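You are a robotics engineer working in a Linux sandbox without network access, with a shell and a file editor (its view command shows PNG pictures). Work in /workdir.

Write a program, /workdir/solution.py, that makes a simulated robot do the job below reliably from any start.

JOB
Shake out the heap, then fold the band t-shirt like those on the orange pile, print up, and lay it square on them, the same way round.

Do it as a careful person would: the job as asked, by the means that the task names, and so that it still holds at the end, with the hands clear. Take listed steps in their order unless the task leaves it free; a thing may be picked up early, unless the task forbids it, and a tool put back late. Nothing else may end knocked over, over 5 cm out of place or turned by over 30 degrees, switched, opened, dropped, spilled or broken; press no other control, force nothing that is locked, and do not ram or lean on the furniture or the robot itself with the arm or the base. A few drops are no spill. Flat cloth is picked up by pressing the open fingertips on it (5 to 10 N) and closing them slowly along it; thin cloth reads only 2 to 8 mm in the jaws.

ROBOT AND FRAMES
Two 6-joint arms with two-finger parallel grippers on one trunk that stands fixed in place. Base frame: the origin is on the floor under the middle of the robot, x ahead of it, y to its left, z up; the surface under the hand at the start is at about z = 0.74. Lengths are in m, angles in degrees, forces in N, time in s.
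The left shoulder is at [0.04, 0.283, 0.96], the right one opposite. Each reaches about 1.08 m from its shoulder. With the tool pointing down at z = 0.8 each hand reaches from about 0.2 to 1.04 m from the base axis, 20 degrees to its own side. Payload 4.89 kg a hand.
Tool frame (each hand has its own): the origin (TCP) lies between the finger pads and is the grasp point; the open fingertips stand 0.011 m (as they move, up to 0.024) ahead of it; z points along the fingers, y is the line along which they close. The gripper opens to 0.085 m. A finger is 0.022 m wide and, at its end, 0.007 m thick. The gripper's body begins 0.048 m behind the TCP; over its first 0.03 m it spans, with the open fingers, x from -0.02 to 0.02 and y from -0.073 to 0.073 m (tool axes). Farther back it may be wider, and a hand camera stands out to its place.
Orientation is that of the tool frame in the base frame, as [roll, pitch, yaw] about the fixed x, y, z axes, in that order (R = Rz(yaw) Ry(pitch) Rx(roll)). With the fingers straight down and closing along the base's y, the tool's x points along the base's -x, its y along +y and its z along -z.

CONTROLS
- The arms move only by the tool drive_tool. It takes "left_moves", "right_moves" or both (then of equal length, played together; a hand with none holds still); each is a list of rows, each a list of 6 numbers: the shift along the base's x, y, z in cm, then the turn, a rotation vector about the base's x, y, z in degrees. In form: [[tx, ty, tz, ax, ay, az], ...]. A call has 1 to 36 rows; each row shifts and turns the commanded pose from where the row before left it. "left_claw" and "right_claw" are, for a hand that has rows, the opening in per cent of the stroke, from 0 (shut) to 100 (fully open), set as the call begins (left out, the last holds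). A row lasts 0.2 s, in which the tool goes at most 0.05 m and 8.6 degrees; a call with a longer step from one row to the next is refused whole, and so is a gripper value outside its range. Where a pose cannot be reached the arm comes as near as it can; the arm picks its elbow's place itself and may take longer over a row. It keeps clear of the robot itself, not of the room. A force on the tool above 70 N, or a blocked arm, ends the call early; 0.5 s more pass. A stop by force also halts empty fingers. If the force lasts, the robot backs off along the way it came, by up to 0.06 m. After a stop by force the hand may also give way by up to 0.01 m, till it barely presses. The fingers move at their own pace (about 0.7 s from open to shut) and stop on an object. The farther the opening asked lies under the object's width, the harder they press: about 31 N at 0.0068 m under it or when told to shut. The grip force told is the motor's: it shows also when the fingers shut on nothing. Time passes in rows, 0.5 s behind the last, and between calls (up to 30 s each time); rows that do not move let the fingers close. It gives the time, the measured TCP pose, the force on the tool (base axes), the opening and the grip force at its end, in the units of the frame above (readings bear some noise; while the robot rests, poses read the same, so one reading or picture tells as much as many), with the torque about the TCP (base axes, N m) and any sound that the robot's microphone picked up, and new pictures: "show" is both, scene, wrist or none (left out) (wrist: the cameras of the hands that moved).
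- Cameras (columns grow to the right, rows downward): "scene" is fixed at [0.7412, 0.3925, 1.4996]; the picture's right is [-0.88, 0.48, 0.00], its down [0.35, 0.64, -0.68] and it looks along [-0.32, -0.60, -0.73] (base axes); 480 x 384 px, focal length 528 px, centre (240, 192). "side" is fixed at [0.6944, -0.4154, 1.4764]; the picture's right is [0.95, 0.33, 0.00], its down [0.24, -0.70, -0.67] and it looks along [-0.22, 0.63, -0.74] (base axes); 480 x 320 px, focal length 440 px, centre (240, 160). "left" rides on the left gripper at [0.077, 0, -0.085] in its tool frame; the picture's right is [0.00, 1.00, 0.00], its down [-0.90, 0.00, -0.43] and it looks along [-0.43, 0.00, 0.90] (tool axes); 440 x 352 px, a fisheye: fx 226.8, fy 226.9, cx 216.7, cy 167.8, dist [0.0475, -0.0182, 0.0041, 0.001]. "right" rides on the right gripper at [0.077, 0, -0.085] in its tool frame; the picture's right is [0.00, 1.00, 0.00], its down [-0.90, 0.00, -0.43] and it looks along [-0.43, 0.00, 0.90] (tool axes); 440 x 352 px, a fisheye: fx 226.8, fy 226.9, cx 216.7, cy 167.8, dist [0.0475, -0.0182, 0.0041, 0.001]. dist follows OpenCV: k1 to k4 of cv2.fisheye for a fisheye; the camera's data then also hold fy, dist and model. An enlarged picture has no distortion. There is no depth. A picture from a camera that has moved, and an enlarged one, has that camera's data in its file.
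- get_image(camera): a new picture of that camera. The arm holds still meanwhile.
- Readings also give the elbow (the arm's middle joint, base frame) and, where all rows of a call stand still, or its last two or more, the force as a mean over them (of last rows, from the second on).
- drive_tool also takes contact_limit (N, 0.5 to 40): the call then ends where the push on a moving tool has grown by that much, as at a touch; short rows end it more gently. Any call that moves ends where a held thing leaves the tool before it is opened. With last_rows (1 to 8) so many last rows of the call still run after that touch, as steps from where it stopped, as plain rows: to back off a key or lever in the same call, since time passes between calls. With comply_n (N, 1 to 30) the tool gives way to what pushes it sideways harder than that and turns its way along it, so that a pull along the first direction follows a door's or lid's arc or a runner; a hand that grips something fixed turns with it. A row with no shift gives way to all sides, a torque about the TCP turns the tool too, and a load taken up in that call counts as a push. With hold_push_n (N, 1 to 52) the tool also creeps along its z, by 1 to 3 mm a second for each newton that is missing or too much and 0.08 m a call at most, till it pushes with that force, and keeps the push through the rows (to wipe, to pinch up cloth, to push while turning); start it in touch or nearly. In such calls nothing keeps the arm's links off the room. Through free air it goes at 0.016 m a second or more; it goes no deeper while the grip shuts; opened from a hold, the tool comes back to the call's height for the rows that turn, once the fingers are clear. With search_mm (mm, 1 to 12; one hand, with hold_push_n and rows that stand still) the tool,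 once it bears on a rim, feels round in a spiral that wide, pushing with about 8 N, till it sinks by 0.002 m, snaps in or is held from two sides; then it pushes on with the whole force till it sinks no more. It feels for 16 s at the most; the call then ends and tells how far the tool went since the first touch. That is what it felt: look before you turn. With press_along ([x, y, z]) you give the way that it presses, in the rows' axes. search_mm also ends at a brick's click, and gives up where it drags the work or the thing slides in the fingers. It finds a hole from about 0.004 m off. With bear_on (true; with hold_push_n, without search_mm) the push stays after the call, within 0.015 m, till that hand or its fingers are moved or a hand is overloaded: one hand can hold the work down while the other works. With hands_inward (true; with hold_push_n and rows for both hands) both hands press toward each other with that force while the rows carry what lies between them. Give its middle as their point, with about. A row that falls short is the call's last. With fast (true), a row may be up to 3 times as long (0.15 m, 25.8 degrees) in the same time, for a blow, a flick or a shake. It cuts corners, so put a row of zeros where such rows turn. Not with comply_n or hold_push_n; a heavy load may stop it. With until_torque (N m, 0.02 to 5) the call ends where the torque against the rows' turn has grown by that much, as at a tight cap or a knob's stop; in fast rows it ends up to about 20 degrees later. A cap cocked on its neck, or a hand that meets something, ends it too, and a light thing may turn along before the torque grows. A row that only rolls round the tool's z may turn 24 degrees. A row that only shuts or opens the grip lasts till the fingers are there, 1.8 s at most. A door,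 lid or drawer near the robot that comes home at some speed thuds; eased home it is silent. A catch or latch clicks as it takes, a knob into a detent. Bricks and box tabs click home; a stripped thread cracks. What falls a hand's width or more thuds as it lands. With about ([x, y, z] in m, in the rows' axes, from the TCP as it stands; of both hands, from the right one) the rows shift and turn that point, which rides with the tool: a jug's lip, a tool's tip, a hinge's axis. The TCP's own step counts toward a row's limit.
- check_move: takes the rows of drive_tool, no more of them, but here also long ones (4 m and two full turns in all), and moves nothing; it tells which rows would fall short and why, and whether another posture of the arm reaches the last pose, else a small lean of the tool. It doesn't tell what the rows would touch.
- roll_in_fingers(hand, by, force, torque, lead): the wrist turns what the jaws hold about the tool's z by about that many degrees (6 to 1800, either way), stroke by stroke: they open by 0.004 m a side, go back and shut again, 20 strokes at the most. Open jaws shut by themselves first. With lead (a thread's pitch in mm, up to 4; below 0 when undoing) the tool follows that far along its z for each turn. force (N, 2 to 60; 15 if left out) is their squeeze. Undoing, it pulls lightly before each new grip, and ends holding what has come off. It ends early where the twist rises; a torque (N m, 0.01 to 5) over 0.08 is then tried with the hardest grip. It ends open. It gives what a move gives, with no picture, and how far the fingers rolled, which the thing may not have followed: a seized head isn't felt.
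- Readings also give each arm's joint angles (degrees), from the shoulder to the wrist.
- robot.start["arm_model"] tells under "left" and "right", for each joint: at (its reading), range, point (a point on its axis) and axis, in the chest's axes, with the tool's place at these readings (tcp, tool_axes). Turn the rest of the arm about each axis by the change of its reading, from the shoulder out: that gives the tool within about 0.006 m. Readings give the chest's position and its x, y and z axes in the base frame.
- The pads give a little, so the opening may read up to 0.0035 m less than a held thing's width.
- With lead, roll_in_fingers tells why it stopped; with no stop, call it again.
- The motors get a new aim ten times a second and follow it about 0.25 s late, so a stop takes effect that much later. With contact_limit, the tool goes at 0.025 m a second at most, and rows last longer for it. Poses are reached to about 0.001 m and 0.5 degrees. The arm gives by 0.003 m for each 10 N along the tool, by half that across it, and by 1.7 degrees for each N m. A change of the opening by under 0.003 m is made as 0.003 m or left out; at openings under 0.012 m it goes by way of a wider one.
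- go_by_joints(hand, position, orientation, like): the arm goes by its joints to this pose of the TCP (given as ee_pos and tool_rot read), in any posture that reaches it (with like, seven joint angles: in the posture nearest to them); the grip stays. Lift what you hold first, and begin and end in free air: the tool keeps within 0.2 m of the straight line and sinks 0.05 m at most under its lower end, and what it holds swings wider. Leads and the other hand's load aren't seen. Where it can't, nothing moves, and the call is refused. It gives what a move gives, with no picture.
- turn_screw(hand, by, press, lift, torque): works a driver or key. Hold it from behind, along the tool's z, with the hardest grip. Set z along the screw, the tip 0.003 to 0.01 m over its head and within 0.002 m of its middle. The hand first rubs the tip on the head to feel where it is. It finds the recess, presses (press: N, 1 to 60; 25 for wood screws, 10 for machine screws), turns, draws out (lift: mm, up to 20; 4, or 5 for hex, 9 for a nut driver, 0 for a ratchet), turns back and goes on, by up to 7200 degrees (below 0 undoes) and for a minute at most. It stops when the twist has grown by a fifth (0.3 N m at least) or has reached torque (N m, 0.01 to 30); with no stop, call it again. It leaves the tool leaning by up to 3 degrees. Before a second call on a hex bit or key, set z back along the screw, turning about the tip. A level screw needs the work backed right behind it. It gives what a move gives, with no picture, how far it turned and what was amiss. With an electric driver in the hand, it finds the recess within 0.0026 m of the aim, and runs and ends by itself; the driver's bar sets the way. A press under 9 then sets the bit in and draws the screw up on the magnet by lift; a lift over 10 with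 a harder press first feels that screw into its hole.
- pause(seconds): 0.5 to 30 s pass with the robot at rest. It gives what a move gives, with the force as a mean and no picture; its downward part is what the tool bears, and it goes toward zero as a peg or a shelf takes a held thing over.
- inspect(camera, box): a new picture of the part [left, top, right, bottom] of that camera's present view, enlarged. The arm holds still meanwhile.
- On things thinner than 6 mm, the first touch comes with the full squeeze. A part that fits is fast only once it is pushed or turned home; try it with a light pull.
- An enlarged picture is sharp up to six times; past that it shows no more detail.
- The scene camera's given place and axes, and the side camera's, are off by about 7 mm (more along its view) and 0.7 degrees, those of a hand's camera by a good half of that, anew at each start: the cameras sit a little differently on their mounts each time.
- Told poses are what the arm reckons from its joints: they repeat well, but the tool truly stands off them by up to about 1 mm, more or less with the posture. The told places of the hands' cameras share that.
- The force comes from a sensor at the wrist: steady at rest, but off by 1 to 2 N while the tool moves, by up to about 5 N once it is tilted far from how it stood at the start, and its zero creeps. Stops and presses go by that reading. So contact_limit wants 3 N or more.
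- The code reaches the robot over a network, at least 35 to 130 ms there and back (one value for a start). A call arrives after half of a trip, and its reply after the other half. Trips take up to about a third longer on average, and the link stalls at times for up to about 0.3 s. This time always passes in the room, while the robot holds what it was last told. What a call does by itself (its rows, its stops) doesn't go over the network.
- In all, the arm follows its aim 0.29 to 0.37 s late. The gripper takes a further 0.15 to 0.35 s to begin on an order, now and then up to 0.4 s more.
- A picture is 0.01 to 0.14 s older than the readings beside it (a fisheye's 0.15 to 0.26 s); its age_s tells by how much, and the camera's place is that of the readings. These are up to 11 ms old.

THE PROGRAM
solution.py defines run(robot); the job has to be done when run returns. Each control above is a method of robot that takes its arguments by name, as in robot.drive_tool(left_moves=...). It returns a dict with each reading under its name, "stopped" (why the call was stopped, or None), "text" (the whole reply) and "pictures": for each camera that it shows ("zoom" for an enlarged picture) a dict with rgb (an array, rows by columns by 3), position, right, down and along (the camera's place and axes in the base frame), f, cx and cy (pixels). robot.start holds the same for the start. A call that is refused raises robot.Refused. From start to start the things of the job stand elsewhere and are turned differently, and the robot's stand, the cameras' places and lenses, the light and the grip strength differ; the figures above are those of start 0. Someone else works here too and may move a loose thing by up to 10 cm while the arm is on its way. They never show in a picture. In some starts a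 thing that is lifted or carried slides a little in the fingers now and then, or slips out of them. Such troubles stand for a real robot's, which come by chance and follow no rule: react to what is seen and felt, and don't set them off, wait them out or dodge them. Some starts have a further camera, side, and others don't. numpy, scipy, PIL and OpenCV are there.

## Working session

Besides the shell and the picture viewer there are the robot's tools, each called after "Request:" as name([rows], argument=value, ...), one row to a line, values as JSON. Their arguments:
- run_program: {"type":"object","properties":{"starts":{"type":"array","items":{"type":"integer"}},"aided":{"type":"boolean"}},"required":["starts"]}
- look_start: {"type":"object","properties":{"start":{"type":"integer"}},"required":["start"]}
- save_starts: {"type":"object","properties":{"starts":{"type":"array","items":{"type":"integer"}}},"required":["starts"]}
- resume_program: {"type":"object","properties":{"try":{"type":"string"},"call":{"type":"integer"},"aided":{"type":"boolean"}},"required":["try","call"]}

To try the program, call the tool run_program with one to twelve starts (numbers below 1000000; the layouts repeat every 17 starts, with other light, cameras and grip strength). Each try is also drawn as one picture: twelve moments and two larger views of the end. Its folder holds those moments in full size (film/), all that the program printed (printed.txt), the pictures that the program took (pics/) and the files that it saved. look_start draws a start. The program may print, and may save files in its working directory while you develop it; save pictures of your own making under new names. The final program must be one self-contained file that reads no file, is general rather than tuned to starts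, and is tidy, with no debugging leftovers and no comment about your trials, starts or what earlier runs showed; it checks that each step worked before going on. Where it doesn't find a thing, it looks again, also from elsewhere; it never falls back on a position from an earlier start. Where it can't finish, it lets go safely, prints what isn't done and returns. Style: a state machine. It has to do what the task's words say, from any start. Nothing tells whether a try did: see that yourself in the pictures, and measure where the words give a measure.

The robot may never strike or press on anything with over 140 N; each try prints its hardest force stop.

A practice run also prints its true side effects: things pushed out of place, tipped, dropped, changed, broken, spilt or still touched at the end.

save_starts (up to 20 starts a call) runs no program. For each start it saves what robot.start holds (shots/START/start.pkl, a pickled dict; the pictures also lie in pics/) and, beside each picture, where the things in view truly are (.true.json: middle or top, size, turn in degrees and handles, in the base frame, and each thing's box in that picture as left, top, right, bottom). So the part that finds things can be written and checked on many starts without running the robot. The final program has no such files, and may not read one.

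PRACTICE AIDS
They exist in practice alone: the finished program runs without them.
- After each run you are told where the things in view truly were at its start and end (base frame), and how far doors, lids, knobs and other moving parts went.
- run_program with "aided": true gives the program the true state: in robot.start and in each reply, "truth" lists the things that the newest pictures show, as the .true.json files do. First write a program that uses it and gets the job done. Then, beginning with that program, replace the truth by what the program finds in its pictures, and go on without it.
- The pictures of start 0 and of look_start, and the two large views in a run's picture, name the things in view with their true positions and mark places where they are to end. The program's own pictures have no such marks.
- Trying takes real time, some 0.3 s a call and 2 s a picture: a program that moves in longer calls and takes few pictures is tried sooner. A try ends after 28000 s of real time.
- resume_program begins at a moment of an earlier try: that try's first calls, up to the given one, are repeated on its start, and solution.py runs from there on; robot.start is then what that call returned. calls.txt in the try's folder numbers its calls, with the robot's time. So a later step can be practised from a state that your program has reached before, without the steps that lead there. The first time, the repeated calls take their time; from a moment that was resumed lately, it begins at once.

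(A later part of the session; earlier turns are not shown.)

```bash
cd /workdir; cat src/b_see.py
```

```text
# ---------------------------------------------------------------- seeing

CELL = 0.003

# Half of the flat shirt's outline, from the middle of the neck: (toward the collar, sideways).
NECK = [(-0.020, 0.), (-0.016, 0.045), (0., 0.080)]
SHOULDER, CUFF_TOP, CUFF_LOW = (-0.060, 0.214), (-0.163, 0.384), (-0.280, 0.310)
ARMPIT, HEM = (-0.273, 0.260), (-0.685, 0.250)
SLEEVE = [NECK[2], SHOULDER, CUFF_TOP, CUFF_LOW, ARMPIT]
COLLAR = [(a, -b) for a, b in NECK[:0:-1]] + NECK[:2]
UPPER_SIDE = COLLAR + SLEEVE
WHOLE_SIDE = UPPER_SIDE + [(-0.36, 0.250), HEM, (HEM[0], 0.)]


def project(pic, points):
    """Pixel columns and rows of base-frame points, and whether the picture shows them."""
    d = points - np.asarray(pic['position'])
    x, y, z = (d @ np.asarray(pic[axis]) for axis in ('right', 'down', 'along'))
    r = np.hypot(x, y) + 1e-9
    t = np.arctan2(r, z)
    if pic.get('model') == 'fisheye':
        k = pic['dist']
        scale = t * (1 + t * t * np.polyval(k[::-1], t * t)) / r
    else:
        scale = 1 / np.maximum(z, 1e-3)
    col = pic['cx'] + pic['f'] * scale * x
    row = pic['cy'] + pic.get('fy', pic['f']) * scale * y
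    rows, cols = np.shape(pic['rgb'])[:2]
    return col, row, (t < 1.05) & (col > 0) & (row > 0) & (col < cols - 1) & (row < rows - 1)


class View:
    """A picture redrawn from straight above, on the plane at height z."""

    def __init__(self, pic, centre, half=0.55, z=TABLE_Z + 0.005):
        self.corner = np.asarray(centre[:2], float) - half
        steps = np.arange(0, 2 * half, CELL)
        x, y = np.meshgrid(self.corner[0] + steps, self.corner[1] + steps)
        self.grid = np.dstack([x, y])
        col, row, shown = project(pic, np.dstack([x, y, np.full_like(x, z)]))
        rgb = cv2.remap(np.float32(pic['rgb']), np.float32(col), np.float32(row), cv2.INTER_LINEAR)
        logs = np.log(cv2.GaussianBlur(rgb, (0, 0), 0.8) + 6)
        self.red = logs[..., 0] - logs[..., 2]
        self.green = logs[..., 1] - logs[..., 2]
        self.light = logs.mean(axis=2)
        self.shown = shown
        self.clear = shown & (row < 1.13 * pic['cy'])  # a hand's fingers hide the rows below
        orange = np.uint8(shown & (self.red > 0.62) & (self.green > 0.25))
        self.orange = cv2.morphologyEx(orange, cv2.MORPH_OPEN, np.ones((3, 3)))

    def cells(self, points):
        return np.int32(np.round((np.asarray(points) - self.corner) / CELL))

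    def sample(self, image, points):
        cell = np.clip(self.cells(points), 0, len(image) - 1)
        return image[cell[..., 1], cell[..., 0]]

    def filled(self, outline):
        return cv2.fillPoly(np.zeros_like(self.orange), [self.cells(outline)], 1)

    def outlines(self, without=None):
        """Outlines of the orange things, the largest first, leaving out a polygon."""
        mask = self.orange if without is None else self.orange & (1 - self.filled(without))
        found = cv2.findContours(mask, cv2.RETR_EXTERNAL, cv2.CHAIN_APPROX_NONE)[0]
        found = sorted(found, key=cv2.contourArea, reverse=True)
        return [c[:, 0] * CELL + self.corner for c in found if cv2.contourArea(c) * CELL ** 2 > 0.012]

    def label(self, outline):
        """The points of the print's white label within an outline."""
        inside = cv2.erode(self.filled(outline), np.ones((5, 5))) > 0
        cloth = inside & (self.orange > 0)
        if not cloth.any():
            return np.zeros((0, 2))
        return self.grid[inside & (self.red < 0.45) & (self.light > np.median(self.light[cloth]) + 0.15)]

    def depth(self, outline):
        """Each cell's distance from an outline, positive inside."""
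        mask = self.filled(outline)
        inner, outer = (cv2.distanceTransform(m, cv2.DIST_L2, 5) for m in (mask, 1 - mask))
        return (inner - outer) * CELL


def centroid(outline):
    m = cv2.moments(np.float32(outline * 1000))
    return np.array([m['m10'], m['m01']]) / m['m00'] / 1000


def edge(points, axis, place, sign, spread=0.006):
    """How far an outline reaches across `axis`, to the side `sign`, at a place along it."""
    near = points[abs(points[:, axis] - place) < spread, 1 - axis]
    if not len(near):
        raise Trouble('the shirt is not shaped as expected')
    return sign * np.max(sign * near)


def edge_line(points, places, sign):
    """A straight line through one long side of an outline."""
    return np.poly1d(np.polyfit(places, [edge(points, 0, place, sign) for place in places], 1))


def changed(before, now, point):
    """The share of the area round a point in which two views disagree about the cloth."""
    near = now.clear & (np.linalg.norm(now.grid - point, axis=2) < 0.06)
    slack = np.ones((9, 9))
    was_cloth = before.sample(cv2.erode(before.orange, slack), now.grid) > 0
    was_bare = before.sample(cv2.dilate(before.orange, slack), now.grid) == 0
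    wrong = np.where(now.orange > 0, was_bare, was_cloth)
    return wrong[near].mean() if near.any() else 0.


def fit_shape(view, outline, shape, side=1):
    """Lay a part of the flat shirt's edge on an outline. Gives the neck's frame and the misfit."""
    corners = np.array(shape)
    probes, wanted = [], []
    for a, b in zip(corners, corners[1:]):
        inward = left_of(unit(b - a))
        for point in np.linspace(a, b, max(2, int(np.linalg.norm(b - a) / 0.025) + 1), endpoint=False):
            probes += [point + 0.008 * inward, point - 0.008 * inward]
            wanted += [0.008, -0.008]
    probes = np.array(probes) * [1, side]
    middle = probes.mean(axis=0)
    depth = view.depth(outline)
    centre, angle = centroid(outline), 0.
    for reach, step, swing, turn in ((0.3, 0.02, 180, 8), (0.024, 0.006, 8, 2), (0.006, 0.002, 2, 0.5)):
        shifts = np.arange(-reach, reach + 1e-6, step)
        places = centre + np.dstack(np.meshgrid(shifts, shifts)).reshape(-1, 1, 2)
        tries = []
        for a in angle + np.arange(-swing, swing + 1e-6, turn):
            found = view.sample(depth, places + Frame((0, 0), a).world(probes - middle))
            cost = np.minimum(abs(found - wanted), 0.03).mean(axis=1)
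            tries.append((cost.min(), a, cost.argmin()))
        misfit, angle, best = min(tries)
        centre = places[best, 0]
    return Frame(centre - Frame((0, 0), angle).world(middle), wrap(angle)), misfit


def find_pile(view):
    """The rectangle of a folded shirt with its print up, pointing to its collar."""
    for outline in view.outlines():
        label = view.label(outline)
        if len(label) * CELL ** 2 < 0.002:
            continue
        box = Box(outline, centroid(outline) - label.mean(axis=0))
        if 0.3 < box.length < 0.45 and 0.22 < box.width < 0.35 and box.fill > 0.8:
            return box
    return None


def find_table(view, heap, pile):
    """The frame of the work place: on the table's front edge, pointing to the back."""
    cloth = view.filled(heap) | view.orange
    grown = cv2.dilate(cloth, np.ones((9, 9))) > 0
    ring = (cv2.dilate(view.filled(heap), np.ones((31, 31))) > 0) & ~grown & view.shown
    red, green, light = (channel - np.median(channel[ring]) for channel in (view.red, view.green, view.light))
    top = view.shown & (cv2.GaussianBlur(red, (0, 0), 1.5) < 0.09) & (abs(green) < 0.2) & (light > -0.55)
    top = cv2.morphologyEx(np.uint8(top | grown), cv2.MORPH_CLOSE, np.ones((3, 3)))
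    top = cv2.morphologyEx(top, cv2.MORPH_OPEN, np.ones((15, 15)))
    parts = cv2.connectedComponents(top)[1]
    middle = centroid(heap)
    top = np.uint8(parts == view.sample(parts, middle))
    rim = (top > cv2.erode(top, np.ones((3, 3)))) & (cv2.erode(np.uint8(view.shown), np.ones((7, 7))) > 0)
    rim = view.grid[rim]

    def straightness(angle):
        local = Frame(middle, angle).local(rim)
        return sum((np.histogram(c, np.arange(-1, 1, 0.008))[0] ** 2).sum() for c in local.T)

    angle = max(np.arange(0, 90, 0.5), key=straightness)
    axes = max((Frame(middle, angle + 90 * k) for k in range(4)), key=lambda f: f.left @ (pile.origin - middle))

    def room(starts, direction):
        steps = np.arange(0, 0.6, CELL)[:, None]
        return np.median([np.argmin(view.sample(top, s + steps * direction)) for s in starts]) * CELL

    end = -room([axes.at(a, 0) for a in np.linspace(-0.12, 0.06, 7)], -axes.left)
    front = -room([axes.at(0, end + b) for b in np.linspace(0.05, 0.25, 7)], -axes.ahead)
    if end > -0.1 or front > -0.1:
        return None
    return Frame(axes.at(front, end + 0.4), wrap(axes.angle))
```

```bash
cd /workdir; for k in 0 2 3 4 5 7 8 9 10 12 13 15; do echo "=== $k"; grep -E '^\s+\*|STOP' runs/006_start$k/log.txt | cut -c1-260; done
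```

```text
=== 0
   * changed 0.001
   * changed 0.0
[13] take_tail/tauten n3 clk 30.3 (+2.5) real 29 STOP stopped in row 2 (left hand): the force on the tool changed by as much as was asked; the commanded pose now lies on the  | l [0.5366, 0.4435, 1.3026] F[-0.2, -2.2, -1.0] op 0.0061 ff 19.9 | r [0.5364, -0.29
   * diag 1 0.0033 False 137.5 [-0.475  0.277]
   * changed 0.003
   * changed 0.0
[32] take_tail/tauten n3 clk 80.6 (+3.3) real 143 STOP stopped in row 3 (right hand): the force on the tool changed by as much as was asked; the commanded pose now lies on the | l [0.536, 0.4649, 1.3023] F[-0.3, -3.4, 0.0] op 0.0032 ff 30.7 | r [0.537, -0.3109
   * diag 1 0.0073 False 128.5 [-0.57  0.3 ]
   * changed 0.183
=== 2
   * changed 0.002
   * changed 0.0
[13] take_tail/tauten n3 clk 30.7 (+3.5) real 44 STOP stopped in row 2 (right hand): the force on the tool changed by as much as was asked; the commanded pose now lies on the | l [0.6067, 0.3562, 1.3033] F[0.7, -3.4, -0.2] op 0.0053 ff 25.7 | r [0.6021, -0.389
   * diag 1 0.004 True 134.0 [-0.575  0.256]
   * changed 0.002
[21] shake/tauten n2 clk 51.3 (+3.0) real 32 STOP stopped in row 2 (right hand): the force on the tool changed by as much as was asked; the commanded pose now lies on the | l [0.5543, 0.1774, 1.311] F[0.1, -3.1, 0.1] op 0.0044 ff 25.7 | r [0.5475, -0.4527, 1.3
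   * flat 0.0072 89.0 [0.306 0.368]
   * far -0.12 -0.118 [-0.131, -0.127, -0.116, -0.116, -0.117, -0.12, -0.121]
   * changed 0.0
   * changed 0.0
   * strip 86.18592071533203 0.662 0.283 0.908
   * widths [0.279, 0.279, 0.273, 0.273, 0.271, 0.265, 0.253]
   * far hand right 1.021
   * changed 0.013
   * changed 0.0
   * keys {'stopped': None, 'left hand would fall short': 'row 13 (row 13: the arm would meet the other arm; short by 0.01 m and 0.0 degrees; no clear posture reaches the last pose from here)', 'truth': [{'name': 'band t-shirt', 'centre': [0.708, -0.096, 0.747
   * TROUBLE fold_length a move ended early
   * TROUBLE lift the cloth is out of reach
=== 3
   * changed 0.0
   * changed 0.0
[13] take_tail/tauten n3 clk 32.4 (+3.0) real 42 STOP stopped in row 2 (left hand): the force on the tool changed by as much as was asked; the commanded pose now lies on the  | l [0.6576, 0.389, 1.3023] F[0.1, -2.6, -1.3] op 0.0056 ff 13.5 | r [0.6569, -0.3202
   * diag 1 0.0037 True 144.0 [-0.56   0.286]
   * changed 0.0
[21] shake/tauten n2 clk 51.9 (+3.0) real 35 STOP stopped in row 2 (right hand): the force on the tool changed by as much as was asked; the commanded pose now lies on the | l [0.606, 0.2217, 1.312] F[-0.7, -2.3, -0.5] op 0.0036 ff 20.3 | r [0.6042, -0.3936, 1.
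   * flat 0.0081 94.0 [0.289 0.373]
   * far -0.125 -0.113 [-0.129, -0.128, -0.122, -0.12, -0.114, -0.114, -0.118]
   * changed 0.0
   * changed 0.0
   * strip 88.85424041748047 0.669 0.282 0.899
   * widths [0.279, 0.279, 0.273, 0.27, 0.27, 0.261, 0.249]
   * far hand right 1.026
   * changed 0.021
   * changed 0.0
   * TROUBLE fold_length the cloth is not in the fingers
   * TROUBLE lift the cloth is out of reach
=== 4
   * changed 0.0
   * changed 0.0
[13] take_tail/tauten n2 clk 30.0 (+2.5) real 28 STOP stopped in row 1 (right hand): the force on the tool changed by as much as was asked; the commanded pose now lies on the | l [0.539, 0.3945, 1.303] F[-0.2, -2.3, -0.9] op 0.0063 ff 12.3 | r [0.5385, -0.3584
   * diag 1 0.0037 True 133.5 [-0.572  0.25 ]
   * changed 0.0
[21] shake/tauten n2 clk 50.2 (+2.8) real 30 STOP stopped in row 2 (right hand): the force on the tool changed by as much as was asked; the commanded pose now lies on the | l [0.4879, 0.2044, 1.3118] F[0.1, -2.2, -0.6] op 0.0041 ff 24.3 | r [0.4879, -0.4114, 1
   * flat 0.0049 90.5 [0.296 0.36 ]
   * far -0.126 -0.119 [-0.126, -0.127, -0.123, -0.122, -0.12, -0.119, -0.124]
   * changed 0.0
   * changed 0.0
   * strip 88.02507019042969 0.68 0.296 0.905
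   * widths [0.288, 0.294, 0.291, 0.285, 0.285, 0.279, 0.264]
   * far hand right 0.944
   * changed 0.0
   * changed 0.007
   * keys {'stopped': None, 'every row is in reach': '', 'truth': [{'name': 'band t-shirt', 'centre': [0.647, -0.062, 0.747], 'corners': [[0.5, -0.415, 0.755], [0.754, -0.409, 0.754], [0.794, 0.2, 0.756], [0.508, 0.214, 0.757]], 'top_z': 0.776, 'own_corners': 
   * pack -90.0 0.369 0.315 0.877 [-0.019  0.012] 0.0087
   * pile [0.445 0.538] 10.0 0.344 0.274
   * changed 0.024
   * swing 0.2 -0.7 0.285
   * at [0.818 0.265] -67
   * at [0.684 0.549] -29
   * at [0.443 0.539] 8
   * at [0.265 0.632] 9
   * final [-0.181 -0.178] [0.166 0.15 ] [-0.037  0.004] 0.0079
=== 5
   * changed 0.0
   * changed 0.063
[13] take_tail/tauten n3 clk 31.6 (+4.0) real 53 STOP stopped in row 2 (left hand): the force on the tool changed by as much as was asked; the commanded pose now lies on the  | l [0.6026, 0.3101, 1.3036] F[0.1, -1.7, -0.9] op 0.0065 ff 21.2 | r [0.5971, -0.442
   * diag 1 0.0032 False 131.5 [-0.573  0.245]
   * changed 0.0
   * changed 0.0
[32] take_tail/tauten n2 clk 75.4 (+2.7) real 113 STOP stopped in row 2 (right hand): the force on the tool changed by as much as was asked; the commanded pose now lies on the | l [0.6018, 0.323, 1.3029] F[-0.1, -2.5, -0.3] op 0.0032 ff 24.5 | r [0.5959, -0.45
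   * diag 1 0.0058 False 130.0 [-0.587  0.299]
   * changed 0.0
=== 7
   * changed 0.0
   * changed 0.0
[13] take_tail/tauten n3 clk 32.3 (+2.7) real 40 STOP stopped in row 2 (left hand): the force on the tool changed by as much as was asked; the commanded pose now lies on the  | l [0.5511, 0.534, 1.3024] F[1.0, -1.0, -0.4] op 0.0052 ff 23.5 | r [0.5499, -0.1781
   * diag 1 0.003 True 131.0 [-0.551  0.23 ]
   * changed 0.0
[21] shake/tauten n2 clk 52.9 (+3.5) real 47 STOP stopped in row 2 (left hand): the force on the tool changed by as much as was asked; the commanded pose now lies on the  | l [0.5001, 0.3694, 1.312] F[1.3, -0.9, -0.4] op 0.0036 ff 32.6 | r [0.4992, -0.2518, 1.
   * flat 0.01 89.5 [0.297 0.378]
   * far -0.144 -0.138 [-0.137, -0.139, -0.143, -0.146, -0.149, -0.144, -0.123]
   * changed 0.0
   * changed 0.0
   * strip 86.98721313476562 0.661 0.287 0.868
   * widths [0.265, 0.268, 0.273, 0.283, 0.276, 0.261, 0.222]
   * far hand left 0.956
   * changed 0.0
   * changed 0.0
   * keys {'stopped': None, 'every row is in reach': '', 'truth': [{'name': 'band t-shirt', 'centre': [0.653, 0.11, 0.748], 'corners': [[0.522, -0.238, 0.749], [0.727, -0.252, 0.753], [0.789, 0.367, 0.747], [0.532, 0.4, 0.74]], 'top_z': 0.79, 'own_corners': [[
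   * pack -95.19442749023438 0.35 0.321 0.834 [-0.017 -0.017] 0.0092
   * pile [0.464 0.698] -15.2 0.354 0.281
   * changed 0.024
   * swing 0.2 -3.0 0.263
   * at [0.834 0.44 ] -107
   * at [0.799 0.752] -82
   * at [0.522 0.71 ] -30
   * at [0.314 0.739] -18
   * final [-0.173 -0.138] [0.171 0.147] [-0.031 -0.026] 0.0073
=== 8
   * changed 0.0
   * changed 0.0
[16] take_tail/tauten n3 clk 39.9 (+2.0) real 29 STOP stopped in row 1 (right hand): the force on the tool changed by as much as was asked; the commanded pose now lies on the | l [0.5861, 0.4702, 1.3026] F[0.4, -2.5, -0.5] op 0.0028 ff 19.8 | r [0.598, -0.2089
   * diag 1 0.0101 False 169.5 [-0.204  0.317]
   * changed 0.0
   * changed 0.0
[32] take_tail/tauten n3 clk 78.1 (+3.5) real 221 STOP stopped in row 2 (left hand): the force on the tool changed by as much as was asked; the commanded pose now lies on the  | l [0.5862, 0.4934, 1.302] F[0.0, -1.8, -1.2] op 0.0064 ff 14.5 | r [0.5984, -0.232
   * diag 1 0.0032 True 135.0 [-0.586  0.241]
   * changed 0.0
[40] shake/tauten n2 clk 98.2 (+2.9) real 29 STOP stopped in row 2 (left hand): the force on the tool changed by as much as was asked; the commanded pose now lies on the  | l [0.5379, 0.3258, 1.311] F[1.0, -2.1, -0.4] op 0.0036 ff 19.9 | r [0.5498, -0.3069, 1.
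   * flat 0.009 92.5 [0.295 0.381]
   * far -0.117 -0.12 [-0.122, -0.122, -0.115, -0.117, -0.119, -0.122, -0.118]
   * changed 0.0
   * changed 0.0
   * strip 90.0 0.672 0.288 0.894
   * widths [0.285, 0.288, 0.282, 0.288, 0.282, 0.267, 0.243]
   * far hand left 1.036
   * changed 0.0
   * changed 0.0
   * TROUBLE fold_length the cloth is not in the fingers
   * changed 0.014
=== 9
   * changed 0.002
   * changed 0.0
[13] take_tail/tauten n3 clk 30.9 (+3.3) real 40 STOP stopped in row 2 (right hand): the force on the tool changed by as much as was asked; the commanded pose now lies on the | l [0.5796, 0.397, 1.3023] F[-0.1, -3.2, -0.7] op 0.0059 ff 12.9 | r [0.5865, -0.340
   * diag 1 0.0035 True 134.5 [-0.579  0.255]
   * changed 0.0
[24] shake/tauten n2 clk 63.8 (+3.3) real 148 STOP stopped in row 2 (left hand): the force on the tool changed by as much as was asked; the commanded pose now lies on the  | l [0.531, 0.2285, 1.3133] F[0.4, -3.7, -0.4] op 0.004 ff 6.5 | r [0.5353, -0.4138, 1.3
   * flat 0.0075 92.0 [0.294 0.362]
   * far -0.118 -0.114 [-0.124, -0.12, -0.114, -0.116, -0.115, -0.114, -0.116]
   * changed 0.0
   * changed 0.0
   * strip 90.0 0.66 0.282 0.912
   * widths [0.279, 0.282, 0.276, 0.276, 0.27, 0.258, 0.243]
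   * far hand right 0.983
   * changed 0.014
   * changed 0.0
   * keys {'stopped': None, 'every row is in reach': '', 'truth': [{'name': 'band t-shirt', 'centre': [0.681, -0.053, 0.748], 'corners': [[0.534, 0.212, 0.747], [0.564, -0.415, 0.75], [0.799, -0.397, 0.744], [0.817, 0.223, 0.75]], 'top_z': 0.777, 'own_corners'
   * pack -87.95459175109863 0.373 0.289 0.902 [-0.014  0.007] 0.0079
   * pile [0.461 0.571] 17.4 0.349 0.278
   * changed 0.039
   * swing 0.2 -4.0 0.267
   * at [0.86  0.362] -101
   * at [0.773 0.858] -69
   * at [0.473 0.589] 6
   * at [0.3   0.521] 13
   * final [-0.192 -0.139] [0.163 0.133] [-0.037 -0.011] 0.0081
=== 10
   * changed 0.0
   * changed 0.143
[13] take_tail/tauten n3 clk 32.3 (+3.5) real 51 STOP stopped in row 2 (left hand): the force on the tool changed by as much as was asked; the commanded pose now lies on the  | l [0.5824, 0.5231, 1.3028] F[-0.5, -2.8, -0.6] op 0.0065 ff 17.8 | r [0.5939, -0.17
   * diag 1 0.0035 False 131.5 [-0.532  0.214]
   * changed 0.0
   * changed 0.0
[35] take_tail/tauten n2 clk 85.8 (+3.0) real 154 STOP stopped in row 2 (right hand): the force on the tool changed by as much as was asked; the commanded pose now lies on the | l [0.5819, 0.5687, 1.3028] F[-0.6, -2.3, -0.4] op 0.0032 ff 34.1 | r [0.5961, -0.2
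   * diag 1 0.0068 False 130.5 [-0.569  0.308]
   * changed 0.112
=== 12
   * changed 0.0
   * changed 0.0
[13] take_tail/tauten n3 clk 30.3 (+2.8) real 34 STOP stopped in row 2 (right hand): the force on the tool changed by as much as was asked; the commanded pose now lies on the | l [0.5979, 0.5954, 1.3023] F[0.2, -2.2, -0.5] op 0.0061 ff 13.3 | r [0.6042, -0.135
   * diag 1 0.0028 True 133.5 [-0.541  0.23 ]
   * changed 0.0
[21] shake/tauten n2 clk 52.0 (+3.0) real 38 STOP stopped in row 2 (left hand): the force on the tool changed by as much as was asked; the commanded pose now lies on the  | l [0.5484, 0.4027, 1.3126] F[0.2, -2.4, 0.1] op 0.0034 ff 20.9 | r [0.5532, -0.186, 1.3
   * flat 0.0108 93.5 [0.283 0.347]
   * far -0.132 -0.116 [-0.137, -0.133, -0.126, -0.124, -0.122, -0.12, -0.116]
   * changed 0.0
   * changed 0.0
   * strip 89.46454620361328 0.65 0.288 0.911
   * widths [0.282, 0.288, 0.282, 0.279, 0.276, 0.276, 0.264]
   * far hand left 1.005
[34] fold_length n5 clk 86.6 (+1.9) real 3 STOP stopped in row 5 (left hand): the arm was blocked (arm near the other arm); the commanded pose is now the measured one | l [0.72, 0.5587, 1.0523] F[-0.7, -1.2, 1.8] op 0.0851 ff 0.1 | r [0.5807, 0.2128, 1.0752] F
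   * TROUBLE fold_length a move ended early
   * changed 0.0
   * changed 0.0
[50] take_tail/tauten n3 clk 127.1 (+3.6) real 33 STOP stopped in row 3 (right hand): the force on the tool changed by as much as was asked; the commanded pose now lies on the | l [0.5978, 0.618, 1.3037] F[0.0, -2.9, -0.4] op 0.0042 ff 20.8 | r [0.6045, -0.158
   * diag -1 0.0048 True -140.0 [-0.118  0.27 ]
   * changed 0.0
=== 13
   * changed 0.0
   * changed 0.0
[13] take_tail/tauten n4 clk 32.2 (+4.0) real 53 STOP stopped in row 3 (left hand): the force on the tool changed by as much as was asked; the commanded pose now lies on the  | l [0.534, 0.5379, 1.3036] F[0.3, -3.0, -0.8] op 0.0048 ff 41.3 | r [0.5397, -0.1832
   * diag 1 0.0035 False 133.0 [-0.518  0.236]
   * changed 0.0
   * changed 0.0
[32] take_tail/tauten n2 clk 81.1 (+2.6) real 135 STOP stopped in row 2 (left hand): the force on the tool changed by as much as was asked; the commanded pose now lies on the  | l [0.5332, 0.5546, 1.3028] F[1.1, -2.3, -0.2] op 0.0039 ff 9.5 | r [0.5408, -0.199
   * diag 1 0.0076 False 129.5 [-0.552  0.286]
   * changed 0.082
=== 15
   * changed 0.0
   * changed 0.0
[13] take_tail/tauten n3 clk 30.2 (+2.9) real 37 STOP stopped in row 2 (left hand): the force on the tool changed by as much as was asked; the commanded pose now lies on the  | l [0.5535, 0.377, 1.3034] F[-0.2, -2.9, -0.9] op 0.0065 ff 11.3 | r [0.5419, -0.313
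   * diag 1 0.0092 False -124.0 [-0.084  0.409]
   * changed 0.0
   * changed 0.0
[29] take_tail/tauten n4 clk 69.6 (+3.4) real 208 STOP stopped in row 2 (right hand): the force on the tool changed by as much as was asked; the commanded pose now lies on the | l [0.5549, 0.3713, 1.3026] F[0.1, -2.4, -0.6] op 0.0071 ff 16.8 | r [0.5417, -0.30
   * diag 1 0.0064 False 123.0 [-0.493  0.249]
   * changed 0.005
```

```bash
cd /workdir; cut -c1-330 runs/006_start4/log.txt; ls runs/006_start4 runs/006_start4/pics | head -100
```

```text
layout 4 {'TIP_INSET': 0.03, 'HEM_OUT': False, 'CARRY': 'corner', 'CARRY_LIFT': 0.05}
[1] survey n6 clk 1.9 (+1.9) real 5 | l [0.516, 0.5003, 1.3231] F[-0.3, 0.0, 0.1] op 0.0851 ff 0.0 | r [0.625, -0.1498, 1.3232] F[-0.1, -0.6, -0.4] op 0.0851 ff 0.1 
      T {'centre': [0.692, -0.106, 0.784], 'corners': [[0.573, -0.163, 0.742], [0.75, -0.187, 0.802], [0.783, -0.037, 0.743], [0.565, -0.007, 0.747]], 'top_z': 0.885, 'own_corners': [[0.708, -0.013, 0.744], [0.708, -0.121, 0.742], [0.587, 0.003, 0.752], [0.767, -0.055, 0.741]], 'lies_open': 0.12, 'neck': [0.634, -0.206, 0.744]}
[2] survey/look n4 clk 3.4 (+1.5) real 4 | l [0.4331, 0.5363, 1.1936] F[0.2, -0.2, 0.2] op 0.0851 ff 0.1 | r [0.629, -0.1218, 1.3239] F[0.1, -0.8, 0.1] op 0.0851 ff 0.1 
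      T {'centre': [0.692, -0.106, 0.784], 'corners': [[0.573, -0.163, 0.742], [0.75, -0.187, 0.802], [0.783, -0.037, 0.743], [0.565, -0.007, 0.747]], 'top_z': 0.885, 'own_corners': [[0.708, -0.013, 0.744], [0.708, -0.121, 0.742], [0.587, 0.003, 0.752], [0.767, -0.055, 0.741]], 'lies_open': 0.12, 'neck': [0.634, -0.206, 0.744]}
[3] lift n5 clk 6.1 (+2.7) real 3 | r [0.4504, -0.619, 1.1432] F[-0.2, -0.4, 0.6] op 0.0851 ff 0.1 
[4] lift/pinch n7 clk 8.3 (+2.2) real 5 | l [0.583, -0.0348, 0.8331] F[0.0, 0.1, -0.3] op 0.0474 ff 0.1 
      T {'centre': [0.692, -0.106, 0.784], 'corners': [[0.573, -0.163, 0.742], [0.75, -0.187, 0.802], [0.783, -0.037, 0.743], [0.565, -0.007, 0.747]], 'top_z': 0.885, 'own_corners': [[0.708, -0.013, 0.744], [0.708, -0.121, 0.742], [0.587, 0.003, 0.752], [0.767, -0.055, 0.741]], 'lies_open': 0.12, 'neck': [0.634, -0.206, 0.744]}
   * changed 0.0
[5] lift/pinch n4 clk 9.8 (+1.5) real 23 | l [0.5842, -0.035, 0.7643] F[-0.4, 0.1, 4.0] op 0.0477 ff 0.5 
[6] lift/pinch/claws n1 clk 12.3 (+2.5) real 73 | l [0.5843, -0.0347, 0.7664] F[0.3, -0.5, 6.6] op 0.0067 ff 13.9 
[7] lift n11 clk 15.4 (+3.1) real 104 | l [0.564, -0.0469, 1.573] F[-0.8, 0.0, -2.6] op 0.0067 ff 13.0 
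[8] lift n10 clk 18.4 (+3.0) real 58 | l [0.7481, 0.5395, 1.1734] F[-0.8, -0.7, -0.6] op 0.0063 ff 11.8 | r [0.5868, -0.0349, 1.1449] F[0.3, -0.8, 0.4] op 0.0851 ff 0.1 
      T {'centre': [0.72, 0.364, 0.855], 'corners': [[0.689, 0.045, 0.744], [0.717, 0.041, 0.749], [0.786, 0.53, 1.134], [0.732, 0.569, 0.916]], 'top_z': 1.17, 'own_corners': [[0.7, 0.034, 0.751], [0.733, 0.295, 0.764], [0.759, 0.558, 1.144], [0.697, 0.242, 0.741]], 'lies_open': 0.18, 'neck': [0.746, 0.522, 0.852]}
[9] take_tail/pinch n4 clk 19.9 (+1.5) real 22 | r [0.7036, 0.0639, 0.8342] F[-0.7, 0.1, -0.1] op 0.0474 ff 0.1 
      T {'centre': [0.72, 0.363, 0.856], 'corners': [[0.689, 0.045, 0.744], [0.717, 0.041, 0.749], [0.79, 0.523, 1.128], [0.736, 0.569, 0.916]], 'top_z': 1.17, 'own_corners': [[0.7, 0.033, 0.751], [0.733, 0.295, 0.764], [0.758, 0.559, 1.145], [0.697, 0.242, 0.741]], 'lies_open': 0.18, 'neck': [0.75, 0.522, 0.852]}
   * changed 0.0
[10] take_tail/pinch n4 clk 21.5 (+1.6) real 19 | r [0.7062, 0.0609, 0.764] F[-0.2, -1.0, 4.3] op 0.0477 ff 0.5 
[11] take_tail/pinch/claws n1 clk 24.0 (+2.5) real 31 | r [0.7059, 0.062, 0.7663] F[-1.1, 0.9, 8.8] op 0.0048 ff 23.8 
[12] take_tail n10 clk 27.5 (+3.5) real 55 | l [0.5389, 0.3588, 1.3038] F[-0.2, -1.0, -0.4] op 0.0063 ff 11.7 | r [0.5385, -0.3232, 1.3023] F[-0.2, -0.2, -0.4] op 0.0048 ff 23.8 
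[13] take_tail/tauten n2 clk 30.0 (+2.5) real 28 STOP stopped in row 1 (right hand): the force on the tool changed by as much as was asked; the commanded pose now lies on the | l [0.539, 0.3945, 1.303] F[-0.2, -2.3, -0.9] op 0.0063 ff 12.3 | r [0.5385, -0.3584, 1.3021] F[-0.5, 0.8, 0.2] op 0.0048 ff 23.5 
[14] take_tail n12 clk 33.9 (+3.9) real 71 | l [0.7974, 0.3165, 0.8445] F[-0.2, 0.0, 0.1] op 0.0063 ff 11.9 | r [0.8672, -0.3028, 0.8036] F[-0.3, -1.2, 0.0] op 0.0048 ff 23.2 
[15] take_tail/release/claws n1 clk 35.4 (+1.5) real 23 | l [0.7975, 0.3165, 0.8445] F[-0.4, 0.1, 0.0] op 0.0462 ff 0.0 
[16] find_shoulder n7 clk 37.6 (+2.2) real 34 | l [0.6454, 0.0519, 1.1941] F[-0.1, -0.1, -0.2] op 0.0851 ff 0.0 
      T {'centre': [0.743, 0.047, 0.754], 'corners': [[0.589, 0.231, 0.743], [0.491, -0.094, 0.743], [0.868, -0.332, 0.797], [0.808, 0.38, 0.744]], 'top_z': 0.806, 'own_corners': [[0.856, -0.336, 0.792], [0.699, -0.046, 0.742], [0.815, 0.371, 0.749], [0.494, -0.069, 0.742]], 'lies_open': 0.42, 'neck': [0.661, 0.264, 0.742]}
   * diag 1 0.0037 True 133.5 [-0.572  0.25 ]
[17] shake/pinch n4 clk 39.4 (+1.8) real 28 | l [0.5754, 0.1326, 0.8346] F[-0.3, 0.0, 0.5] op 0.0474 ff 0.1 
      T {'centre': [0.743, 0.047, 0.754], 'corners': [[0.589, 0.231, 0.743], [0.491, -0.094, 0.743], [0.869, -0.332, 0.797], [0.808, 0.38, 0.744]], 'top_z': 0.805, 'own_corners': [[0.857, -0.336, 0.792], [0.699, -0.046, 0.742], [0.815, 0.371, 0.749], [0.494, -0.069, 0.742]], 'lies_open': 0.42, 'neck': [0.661, 0.264, 0.742]}
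   * changed 0.0
[18] shake/pinch n4 clk 40.9 (+1.5) real 22 | l [0.576, 0.1322, 0.7636] F[-1.0, -0.1, 3.3] op 0.0477 ff 0.4 
[19] shake/pinch/claws n1 clk 43.6 (+2.7) real 48 | l [0.5764, 0.1317, 0.7659] F[1.1, 1.2, 7.6] op 0.0041 ff 23.7 
[20] shake n11 clk 47.4 (+3.8) real 58 | l [0.4874, 0.1589, 1.3119] F[-0.2, -0.2, -0.7] op 0.0041 ff 24.0 | r [0.4881, -0.3663, 1.3924] F[0.2, -1.1, -0.9] op 0.0048 ff 24.0 
[21] shake/tauten n2 clk 50.2 (+2.8) real 30 STOP stopped in row 2 (right hand): the force on the tool changed by as much as was asked; the commanded pose now lies on the | l [0.4879, 0.2044, 1.3118] F[0.1, -2.2, -0.6] op 0.0041 ff 24.3 | r [0.4879, -0.4114, 1.3922] F[0.1, 1.0, -0.8] op 0.0048 ff 23.5 
[22] shake n11 clk 54.0 (+3.8) real 62 | l [0.2495, 0.1956, 1.3156] F[0.2, -0.8, -0.5] op 0.0037 ff 24.0 | r [0.258, -0.4038, 1.403] F[-1.0, 0.1, -0.3] op 0.0048 ff 23.6 
[23] shake n19 clk 59.3 (+5.3) real 170 | l [0.848, 0.1984, 0.7756] F[-0.4, -1.1, 0.7] op 0.0037 ff 24.2 | r [0.7818, -0.4047, 0.7811] F[0.4, 0.4, 0.7] op 0.0048 ff 24.0 
[24] shake/release/claws n1 clk 62.3 (+3.0) real 111 | l [0.8479, 0.1981, 0.7753] F[-0.3, 0.1, -0.1] op 0.0466 ff 0.0 | r [0.7818, -0.4046, 0.7812] F[-0.1, -0.5, 0.6] op 0.0474 ff 0.1 
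[25] fold_side/look n9 clk 64.9 (+2.6) real 45 | l [0.4323, 0.5381, 1.1939] F[0.1, -0.2, 0.1] op 0.0851 ff 0.2 | r [0.5432, -0.0756, 1.3544] F[-0.2, -1.4, 0.2] op 0.0851 ff 0.0 
      T {'centre': [0.692, -0.069, 0.746], 'corners': [[0.377, 0.115, 0.746], [0.512, -0.419, 0.742], [0.838, -0.41, 0.754], [0.859, 0.219, 0.744]], 'top_z': 0.778, 'own_corners': [[0.769, -0.432, 0.751], [0.512, -0.419, 0.742], [0.377, 0.115, 0.746], [0.706, 0.064, 0.748]], 'lies_open': 0.72, 'neck': [0.736, 0.234, 0.742]}
   * flat 0.0049 90.5 [0.296 0.36 ]
[26] fold_side/dbg inspect
      T {'centre': [0.692, -0.069, 0.746], 'corners': [[0.377, 0.115, 0.746], [0.512, -0.419, 0.742], [0.838, -0.41, 0.754], [0.859, 0.219, 0.744]], 'top_z': 0.778, 'own_corners': [[0.769, -0.432, 0.751], [0.512, -0.419, 0.742], [0.377, 0.115, 0.746], [0.706, 0.064, 0.748]], 'lies_open': 0.72, 'neck': [0.736, 0.234, 0.742]}
   * far -0.126 -0.119 [-0.126, -0.127, -0.123, -0.122, -0.12, -0.119, -0.124]
[27] fold_side/pinch n6 clk 68.1 (+3.2) real 10 | l [0.3836, 0.069, 0.8343] F[-0.1, 0.3, -0.1] op 0.0474 ff 0.1 | r [0.5239, -0.4079, 0.8342] F[-0.4, -0.6, 0.1] op 0.0474 ff 0.0 
      T {'centre': [0.692, -0.069, 0.746], 'corners': [[0.377, 0.115, 0.746], [0.512, -0.419, 0.742], [0.838, -0.41, 0.754], [0.859, 0.219, 0.744]], 'top_z': 0.778, 'own_corners': [[0.769, -0.432, 0.751], [0.512, -0.419, 0.742], [0.377, 0.115, 0.746], [0.706, 0.064, 0.748]], 'lies_open': 0.72, 'neck': [0.736, 0.234, 0.742]}
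   * changed 0.0
   * changed 0.0
[28] fold_side/pinch n4 clk 69.7 (+1.6) real 32 | l [0.3834, 0.0671, 0.7632] F[-0.4, 0.4, 2.8] op 0.0477 ff 0.2 | r [0.5255, -0.4075, 0.7635] F[-1.1, -0.7, 4.3] op 0.0474 ff 0.4 
[29] fold_side/pinch/claws n1 clk 72.7 (+3.0) real 184 | l [0.3842, 0.0664, 0.7659] F[1.1, -0.6, 7.6] op 0.0022 ff 23.6 | r [0.526, -0.4073, 0.7661] F[-0.3, -0.8, 8.6] op 0.0033 ff 23.6 
[30] fold_side n15 clk 77.3 (+4.6) real 272 | l [0.6624, 0.0606, 0.7811] F[-0.2, 0.1, -0.4] op 0.0022 ff 23.9 | r [0.5409, -0.4078, 0.7807] F[-0.2, -0.6, 1.0] op 0.0033 ff 24.2 
[31] fold_side/release/claws n1 clk 79.6 (+2.3) real 116 | l [0.6625, 0.0609, 0.7801] F[-0.2, 0.4, -0.2] op 0.0474 ff 0.1 | r [0.5409, -0.4078, 0.7807] F[-0.2, -0.7, 1.0] op 0.0474 ff 0.1 
[32] fold_length/look n9 clk 82.1 (+2.5) real 75 | l [0.4302, 0.5341, 1.1924] F[-0.3, 0.2, -0.2] op 0.0851 ff 0.1 | r [0.6012, -0.0816, 1.2726] F[-0.6, -1.0, 0.5] op 0.0851 ff 0.0 
      T {'centre': [0.646, -0.072, 0.747], 'corners': [[0.503, -0.421, 0.755], [0.754, -0.411, 0.754], [0.78, 0.211, 0.758], [0.505, 0.221, 0.75]], 'top_z': 0.776, 'own_corners': [[0.677, -0.424, 0.749], [0.556, -0.416, 0.762], [0.657, 0.089, 0.776], [0.624, 0.059, 0.745]], 'lies_open': 0.53, 'neck': [0.649, 0.227, 0.742]}
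   * strip 88.02507019042969 0.68 0.296 0.905
[33] fold_length/dbg inspect
      T {'centre': [0.646, -0.072, 0.747], 'corners': [[0.503, -0.421, 0.755], [0.754, -0.411, 0.754], [0.78, 0.211, 0.758], [0.505, 0.221, 0.75]], 'top_z': 0.776, 'own_corners': [[0.677, -0.424, 0.749], [0.556, -0.416, 0.762], [0.657, 0.089, 0.776], [0.624, 0.059, 0.745]], 'lies_open': 0.53, 'neck': [0.649, 0.227, 0.742]}
   * widths [0.288, 0.294, 0.291, 0.285, 0.285, 0.279, 0.264]
   * far hand right 0.944
[34] fold_length n4 clk 84.5 (+2.4) real 4 | l [0.5093, 0.3415, 0.9954] F[-0.1, 0.3, -0.6] op 0.0851 ff 0.0 | r [0.7557, 0.0712, 0.9959] F[-0.3, -1.2, 0.0] op 0.0851 ff 0.0 
[35] fold_length/pinch n2 clk 87.1 (+2.6) real 8 | l [0.5093, 0.2118, 0.836] F[-0.5, 0.3, -0.6] op 0.0474 ff 0.0 | r [0.7543, 0.2008, 0.8364] F[0.6, 0.0, 1.3] op 0.0474 ff 0.0 
      T {'centre': [0.646, -0.072, 0.747], 'corners': [[0.503, -0.421, 0.755], [0.754, -0.411, 0.754], [0.78, 0.211, 0.758], [0.505, 0.221, 0.75]], 'top_z': 0.776, 'own_corners': [[0.677, -0.424, 0.749], [0.556, -0.416, 0.762], [0.657, 0.089, 0.776], [0.624, 0.059, 0.745]], 'lies_open': 0.53, 'neck': [0.649, 0.227, 0.742]}
   * changed 0.0
   * changed 0.007
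[36] fold_length/pinch n4 clk 88.6 (+1.5) real 35 | l [0.5103, 0.2131, 0.7677] F[-0.3, 0.0, 0.9] op 0.0474 ff 0.1 | r [0.7559, 0.2009, 0.7663] F[0.1, -0.3, 2.7] op 0.0477 ff 0.3 
[37] fold_length/pinch/claws n1 clk 92.3 (+3.7) real 224 | l [0.51, 0.2124, 0.7686] F[-0.1, -1.0, 2.7] op 0.0052 ff 23.9 | r [0.7556, 0.2016, 0.7684] F[0.3, -0.7, 5.5] op 0.0033 ff 23.9 
[38] fold_length check_move every row is in reach
   * keys {'stopped': None, 'every row is in reach': '', 'truth': [{'name': 'band t-shirt', 'centre': [0.647, -0.062, 0.747], 'corners': [[0.5, -0.415, 0.755], [0.754, -0.409, 0.754], [0.794, 0.2, 0.756], [0.508, 0.214, 0.757]], 'top_z': 0.776, 'own_corners': [[0.677, -0.422, 0.749], [0.555, -0.411, 0.761], [0.656, 0.101, 0.776]
[39] fold_length n19 clk 97.7 (+5.4) real 303 | l [0.4868, -0.4165, 0.7884] F[0.9, -0.2, 0.0] op 0.0052 ff 24.1 | r [0.7451, -0.4194, 0.7861] F[-1.4, -1.0, 1.9] op 0.0033 ff 23.7 
[40] fold_length/release/claws n1 clk 99.2 (+1.5) real 75 | l [0.4868, -0.4165, 0.7882] F[-0.3, 0.3, -0.6] op 0.0462 ff 0.1 | r [0.745, -0.4195, 0.7855] F[-0.5, -1.1, 0.6] op 0.0474 ff 0.1 
[41] fold_length n3 clk 100.5 (+1.3) real 49 | l [0.4867, -0.4298, 0.9292] F[0.0, 0.2, -0.8] op 0.0462 ff 0.0 | r [0.7444, -0.4347, 0.9254] F[-0.9, -1.3, 0.4] op 0.0474 ff 0.0 
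[42] carry/look n12 clk 104.4 (+3.9) real 27 | l [0.4305, 0.5382, 1.193] F[-0.3, -0.4, 0.1] op 0.0851 ff 0.2 | r [0.611, -0.2848, 1.1934] F[-1.1, -1.5, 1.2] op 0.0851 ff 0.0 
      T {'centre': [0.636, -0.284, 0.756], 'corners': [[0.492, -0.128, 0.747], [0.49, -0.466, 0.758], [0.769, -0.455, 0.75], [0.776, -0.14, 0.771]], 'top_z': 0.795, 'own_corners': [[0.672, -0.411, 0.744], [0.563, -0.403, 0.751], [0.5, -0.359, 0.755], [0.705, -0.281, 0.763]], 'lies_open': 0.3, 'neck': [0.632, -0.474, 0.742]}
   * pack -90.0 0.369 0.315 0.877 [-0.019  0.012] 0.0087
[43] carry/dbg inspect
      T {'centre': [0.636, -0.284, 0.756], 'corners': [[0.492, -0.128, 0.747], [0.49, -0.466, 0.758], [0.769, -0.455, 0.75], [0.776, -0.14, 0.771]], 'top_z': 0.795, 'own_corners': [[0.672, -0.411, 0.744], [0.563, -0.403, 0.751], [0.5, -0.359, 0.755], [0.705, -0.281, 0.763]], 'lies_open': 0.3, 'neck': [0.632, -0.474, 0.742]}
   * pile [0.445 0.538] 10.0 0.344 0.274
[44] carry n4 clk 106.2 (+1.8) real 2 | r [0.4504, -0.6204, 1.1432] F[-0.2, -1.7, 0.5] op 0.0851 ff 0.1 
[45] carry/pinch n8 clk 108.7 (+2.5) real 6 | l [0.7485, -0.1511, 0.836] F[-0.1, 0.2, -0.5] op 0.0474 ff 0.0 
      T {'centre': [0.636, -0.284, 0.756], 'corners': [[0.492, -0.128, 0.747], [0.49, -0.466, 0.758], [0.769, -0.455, 0.75], [0.776, -0.14, 0.771]], 'top_z': 0.795, 'own_corners': [[0.672, -0.411, 0.744], [0.563, -0.403, 0.751], [0.5, -0.359, 0.755], [0.705, -0.281, 0.763]], 'lies_open': 0.3, 'neck': [0.632, -0.474, 0.742]}
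   * changed 0.024
[46] carry/pinch n4 clk 111.1 (+2.4) real 76 | l [0.7485, -0.1515, 0.7726] F[-1.3, 1.8, 9.5] op 0.0429 ff 0.1 
[47] carry/pinch/claws n1 clk 113.0 (+1.9) real 94 | l [0.7492, -0.1514, 0.775] F[-1.8, -1.3, 13.8] op 0.0104 ff 23.3 
   * swing 0.2 -0.7 0.285
[48] carry n11 clk 115.9 (+2.9) real 93 | l [0.8179, 0.2651, 0.782] F[-0.4, -1.2, 1.6] op 0.0089 ff 19.4 
[49] carry n5 clk 117.6 (+1.7) real 38 | r [0.5344, -0.1107, 1.2759] F[-1.4, -0.3, 0.8] op 0.0851 ff 0.1 
      T {'centre': [0.77, 0.098, 0.755], 'corners': [[0.573, 0.172, 0.747], [0.721, -0.131, 0.76], [0.962, 0.012, 0.748], [0.848, 0.279, 0.755]], 'top_z': 0.787, 'own_corners': [[0.857, -0.007, 0.747], [0.754, -0.048, 0.75], [0.678, -0.036, 0.755], [0.83, 0.13, 0.764]], 'lies_open': 0.3, 'neck': [0.854, -0.073, 0.742]}
   * at [0.818 0.265] -67
[50] carry n11 clk 120.7 (+3.1) real 55 | l [0.6849, 0.5491, 0.85] F[0.2, 0.2, -0.7] op 0.0081 ff 18.5 | r [0.5357, -0.1107, 1.2755] F[-0.2, 0.0, 1.2] op 0.0851 ff 0.0 
      T {'centre': [0.76, 0.41, 0.765], 'corners': [[0.593, 0.4, 0.749], [0.855, 0.191, 0.758], [0.951, 0.464, 0.747], [0.699, 0.579, 0.821]], 'top_z': 0.854, 'own_corners': [[0.885, 0.38, 0.747], [0.835, 0.282, 0.75], [0.764, 0.25, 0.756], [0.772, 0.463, 0.765]], 'lies_open': 0.26, 'neck': [0.925, 0.328, 0.742]}
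   * at [0.684 0.549] -29
[51] carry n6 clk 122.6 (+1.9) real 35 | l [0.4434, 0.5403, 0.8522] F[0.7, -0.2, -1.0] op 0.0081 ff 17.5 | r [0.5361, -0.1103, 1.2752] F[0.2, 0.0, 1.5] op 0.0851 ff 0.1 
      T {'centre': [0.604, 0.466, 0.783], 'corners': [[0.437, 0.573, 0.824], [0.592, 0.323, 0.766], [0.803, 0.361, 0.755], [0.704, 0.625, 0.746]], 'top_z': 0.856, 'own_corners': [[0.709, 0.515, 0.747], [0.736, 0.415, 0.75], [0.706, 0.342, 0.755], [0.577, 0.522, 0.799]], 'lies_open': 0.24, 'neck': [0.768, 0.506, 0.742]}
   * at [0.443 0.539] 8
[52] carry n5 clk 124.5 (+1.9) real 31 | l [0.2667, 0.6337, 0.8184] F[3.5, -1.7, 6.3] op 0.0085 ff 18.9 | r [0.5358, -0.1107, 1.2755] F[-0.5, -0.5, 1.1] op 0.0851 ff 0.0 
      T {'centre': [0.427, 0.537, 0.796], 'corners': [[0.261, 0.665, 0.788], [0.396, 0.387, 0.797], [0.614, 0.412, 0.814], [0.556, 0.685, 0.782]], 'top_z': 0.832, 'own_corners': [[0.536, 0.555, 0.785], [0.562, 0.465, 0.788], [0.521, 0.394, 0.785], [0.401, 0.597, 0.8]], 'lies_open': 0.26, 'neck': [0.599, 0.555, 0.781]}
   * at [0.265 0.632] 9
[53] carry/release/claws n1 clk 126.9 (+2.4) real 33 | l [0.2669, 0.634, 0.8197] F[-0.9, 0.2, 0.0] op 0.0474 ff 0.1 
[54] carry n3 clk 128.2 (+1.3) real 15 | l [0.2527, 0.6312, 0.9572] F[0.1, 0.4, -0.6] op 0.0474 ff 0.1 
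[55] check n5 clk 130.1 (+1.9) real 3 | l [0.4329, 0.5363, 1.1937] F[-0.1, 0.2, -0.5] op 0.0851 ff 0.1 
      T {'centre': [0.427, 0.536, 0.797], 'corners': [[0.246, 0.656, 0.806], [0.396, 0.387, 0.797], [0.614, 0.411, 0.813], [0.556, 0.685, 0.782]], 'top_z': 0.832, 'own_corners': [[0.536, 0.555, 0.785], [0.561, 0.465, 0.788], [0.521, 0.394, 0.785], [0.402, 0.597, 0.798]], 'lies_open': 0.26, 'neck': [0.599, 0.555, 0.781]}
   * final [-0.181 -0.178] [0.166 0.15 ] [-0.037  0.004] 0.0079
[56] check/dbg inspect
      T {'centre': [0.427, 0.536, 0.797], 'corners': [[0.246, 0.656, 0.806], [0.396, 0.387, 0.797], [0.614, 0.411, 0.813], [0.556, 0.685, 0.782]], 'top_z': 0.832, 'own_corners': [[0.536, 0.555, 0.785], [0.561, 0.465, 0.788], [0.521, 0.394, 0.785], [0.402, 0.597, 0.798]], 'lies_open': 0.26, 'neck': [0.599, 0.555, 0.781]}
runs/006_start4:
calls.txt
film
film.png
log.txt
pics
printed.txt
solution.py

runs/006_start4/pics:
000_left.json
000_left.png
000_right.json
000_right.png
000_scene.json
000_scene.png
000_side.json
000_side.png
001_left.json
001_left.png
001_right.json
001_right.png
002_left.json
002_left.png
002_right.json
002_right.png
005_left.json
005_left.png
010_left.json
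010_left.png
010_right.json
010_right.png
012_right.json
012_right.png
022_left.json
022_left.png
023_left.json
023_left.png
035_left.json
035_left.png
035_right.json
035_right.png
037_zoom.json
037_zoom.png
038_left.json
038_left.png
038_right.json
038_right.png
045_left.json
045_left.png
045_right.json
045_right.png
046_zoom.json
046_zoom.png
048_left.json
048_left.png
048_right.json
048_right.png
058_left.json
058_left.png
058_right.json
058_right.png
060_zoom.json
060_zoom.png
062_left.json
062_left.png
067_right.json
067_right.png
069_left.json
069_left.png
069_right.json
069_right.png
070_left.json
070_left.png
070_right.json
070_right.png
071_left.json
071_left.png
071_right.json
071_right.png
075_left.json
075_left.png
076_zoom.json
076_zoom.png
```

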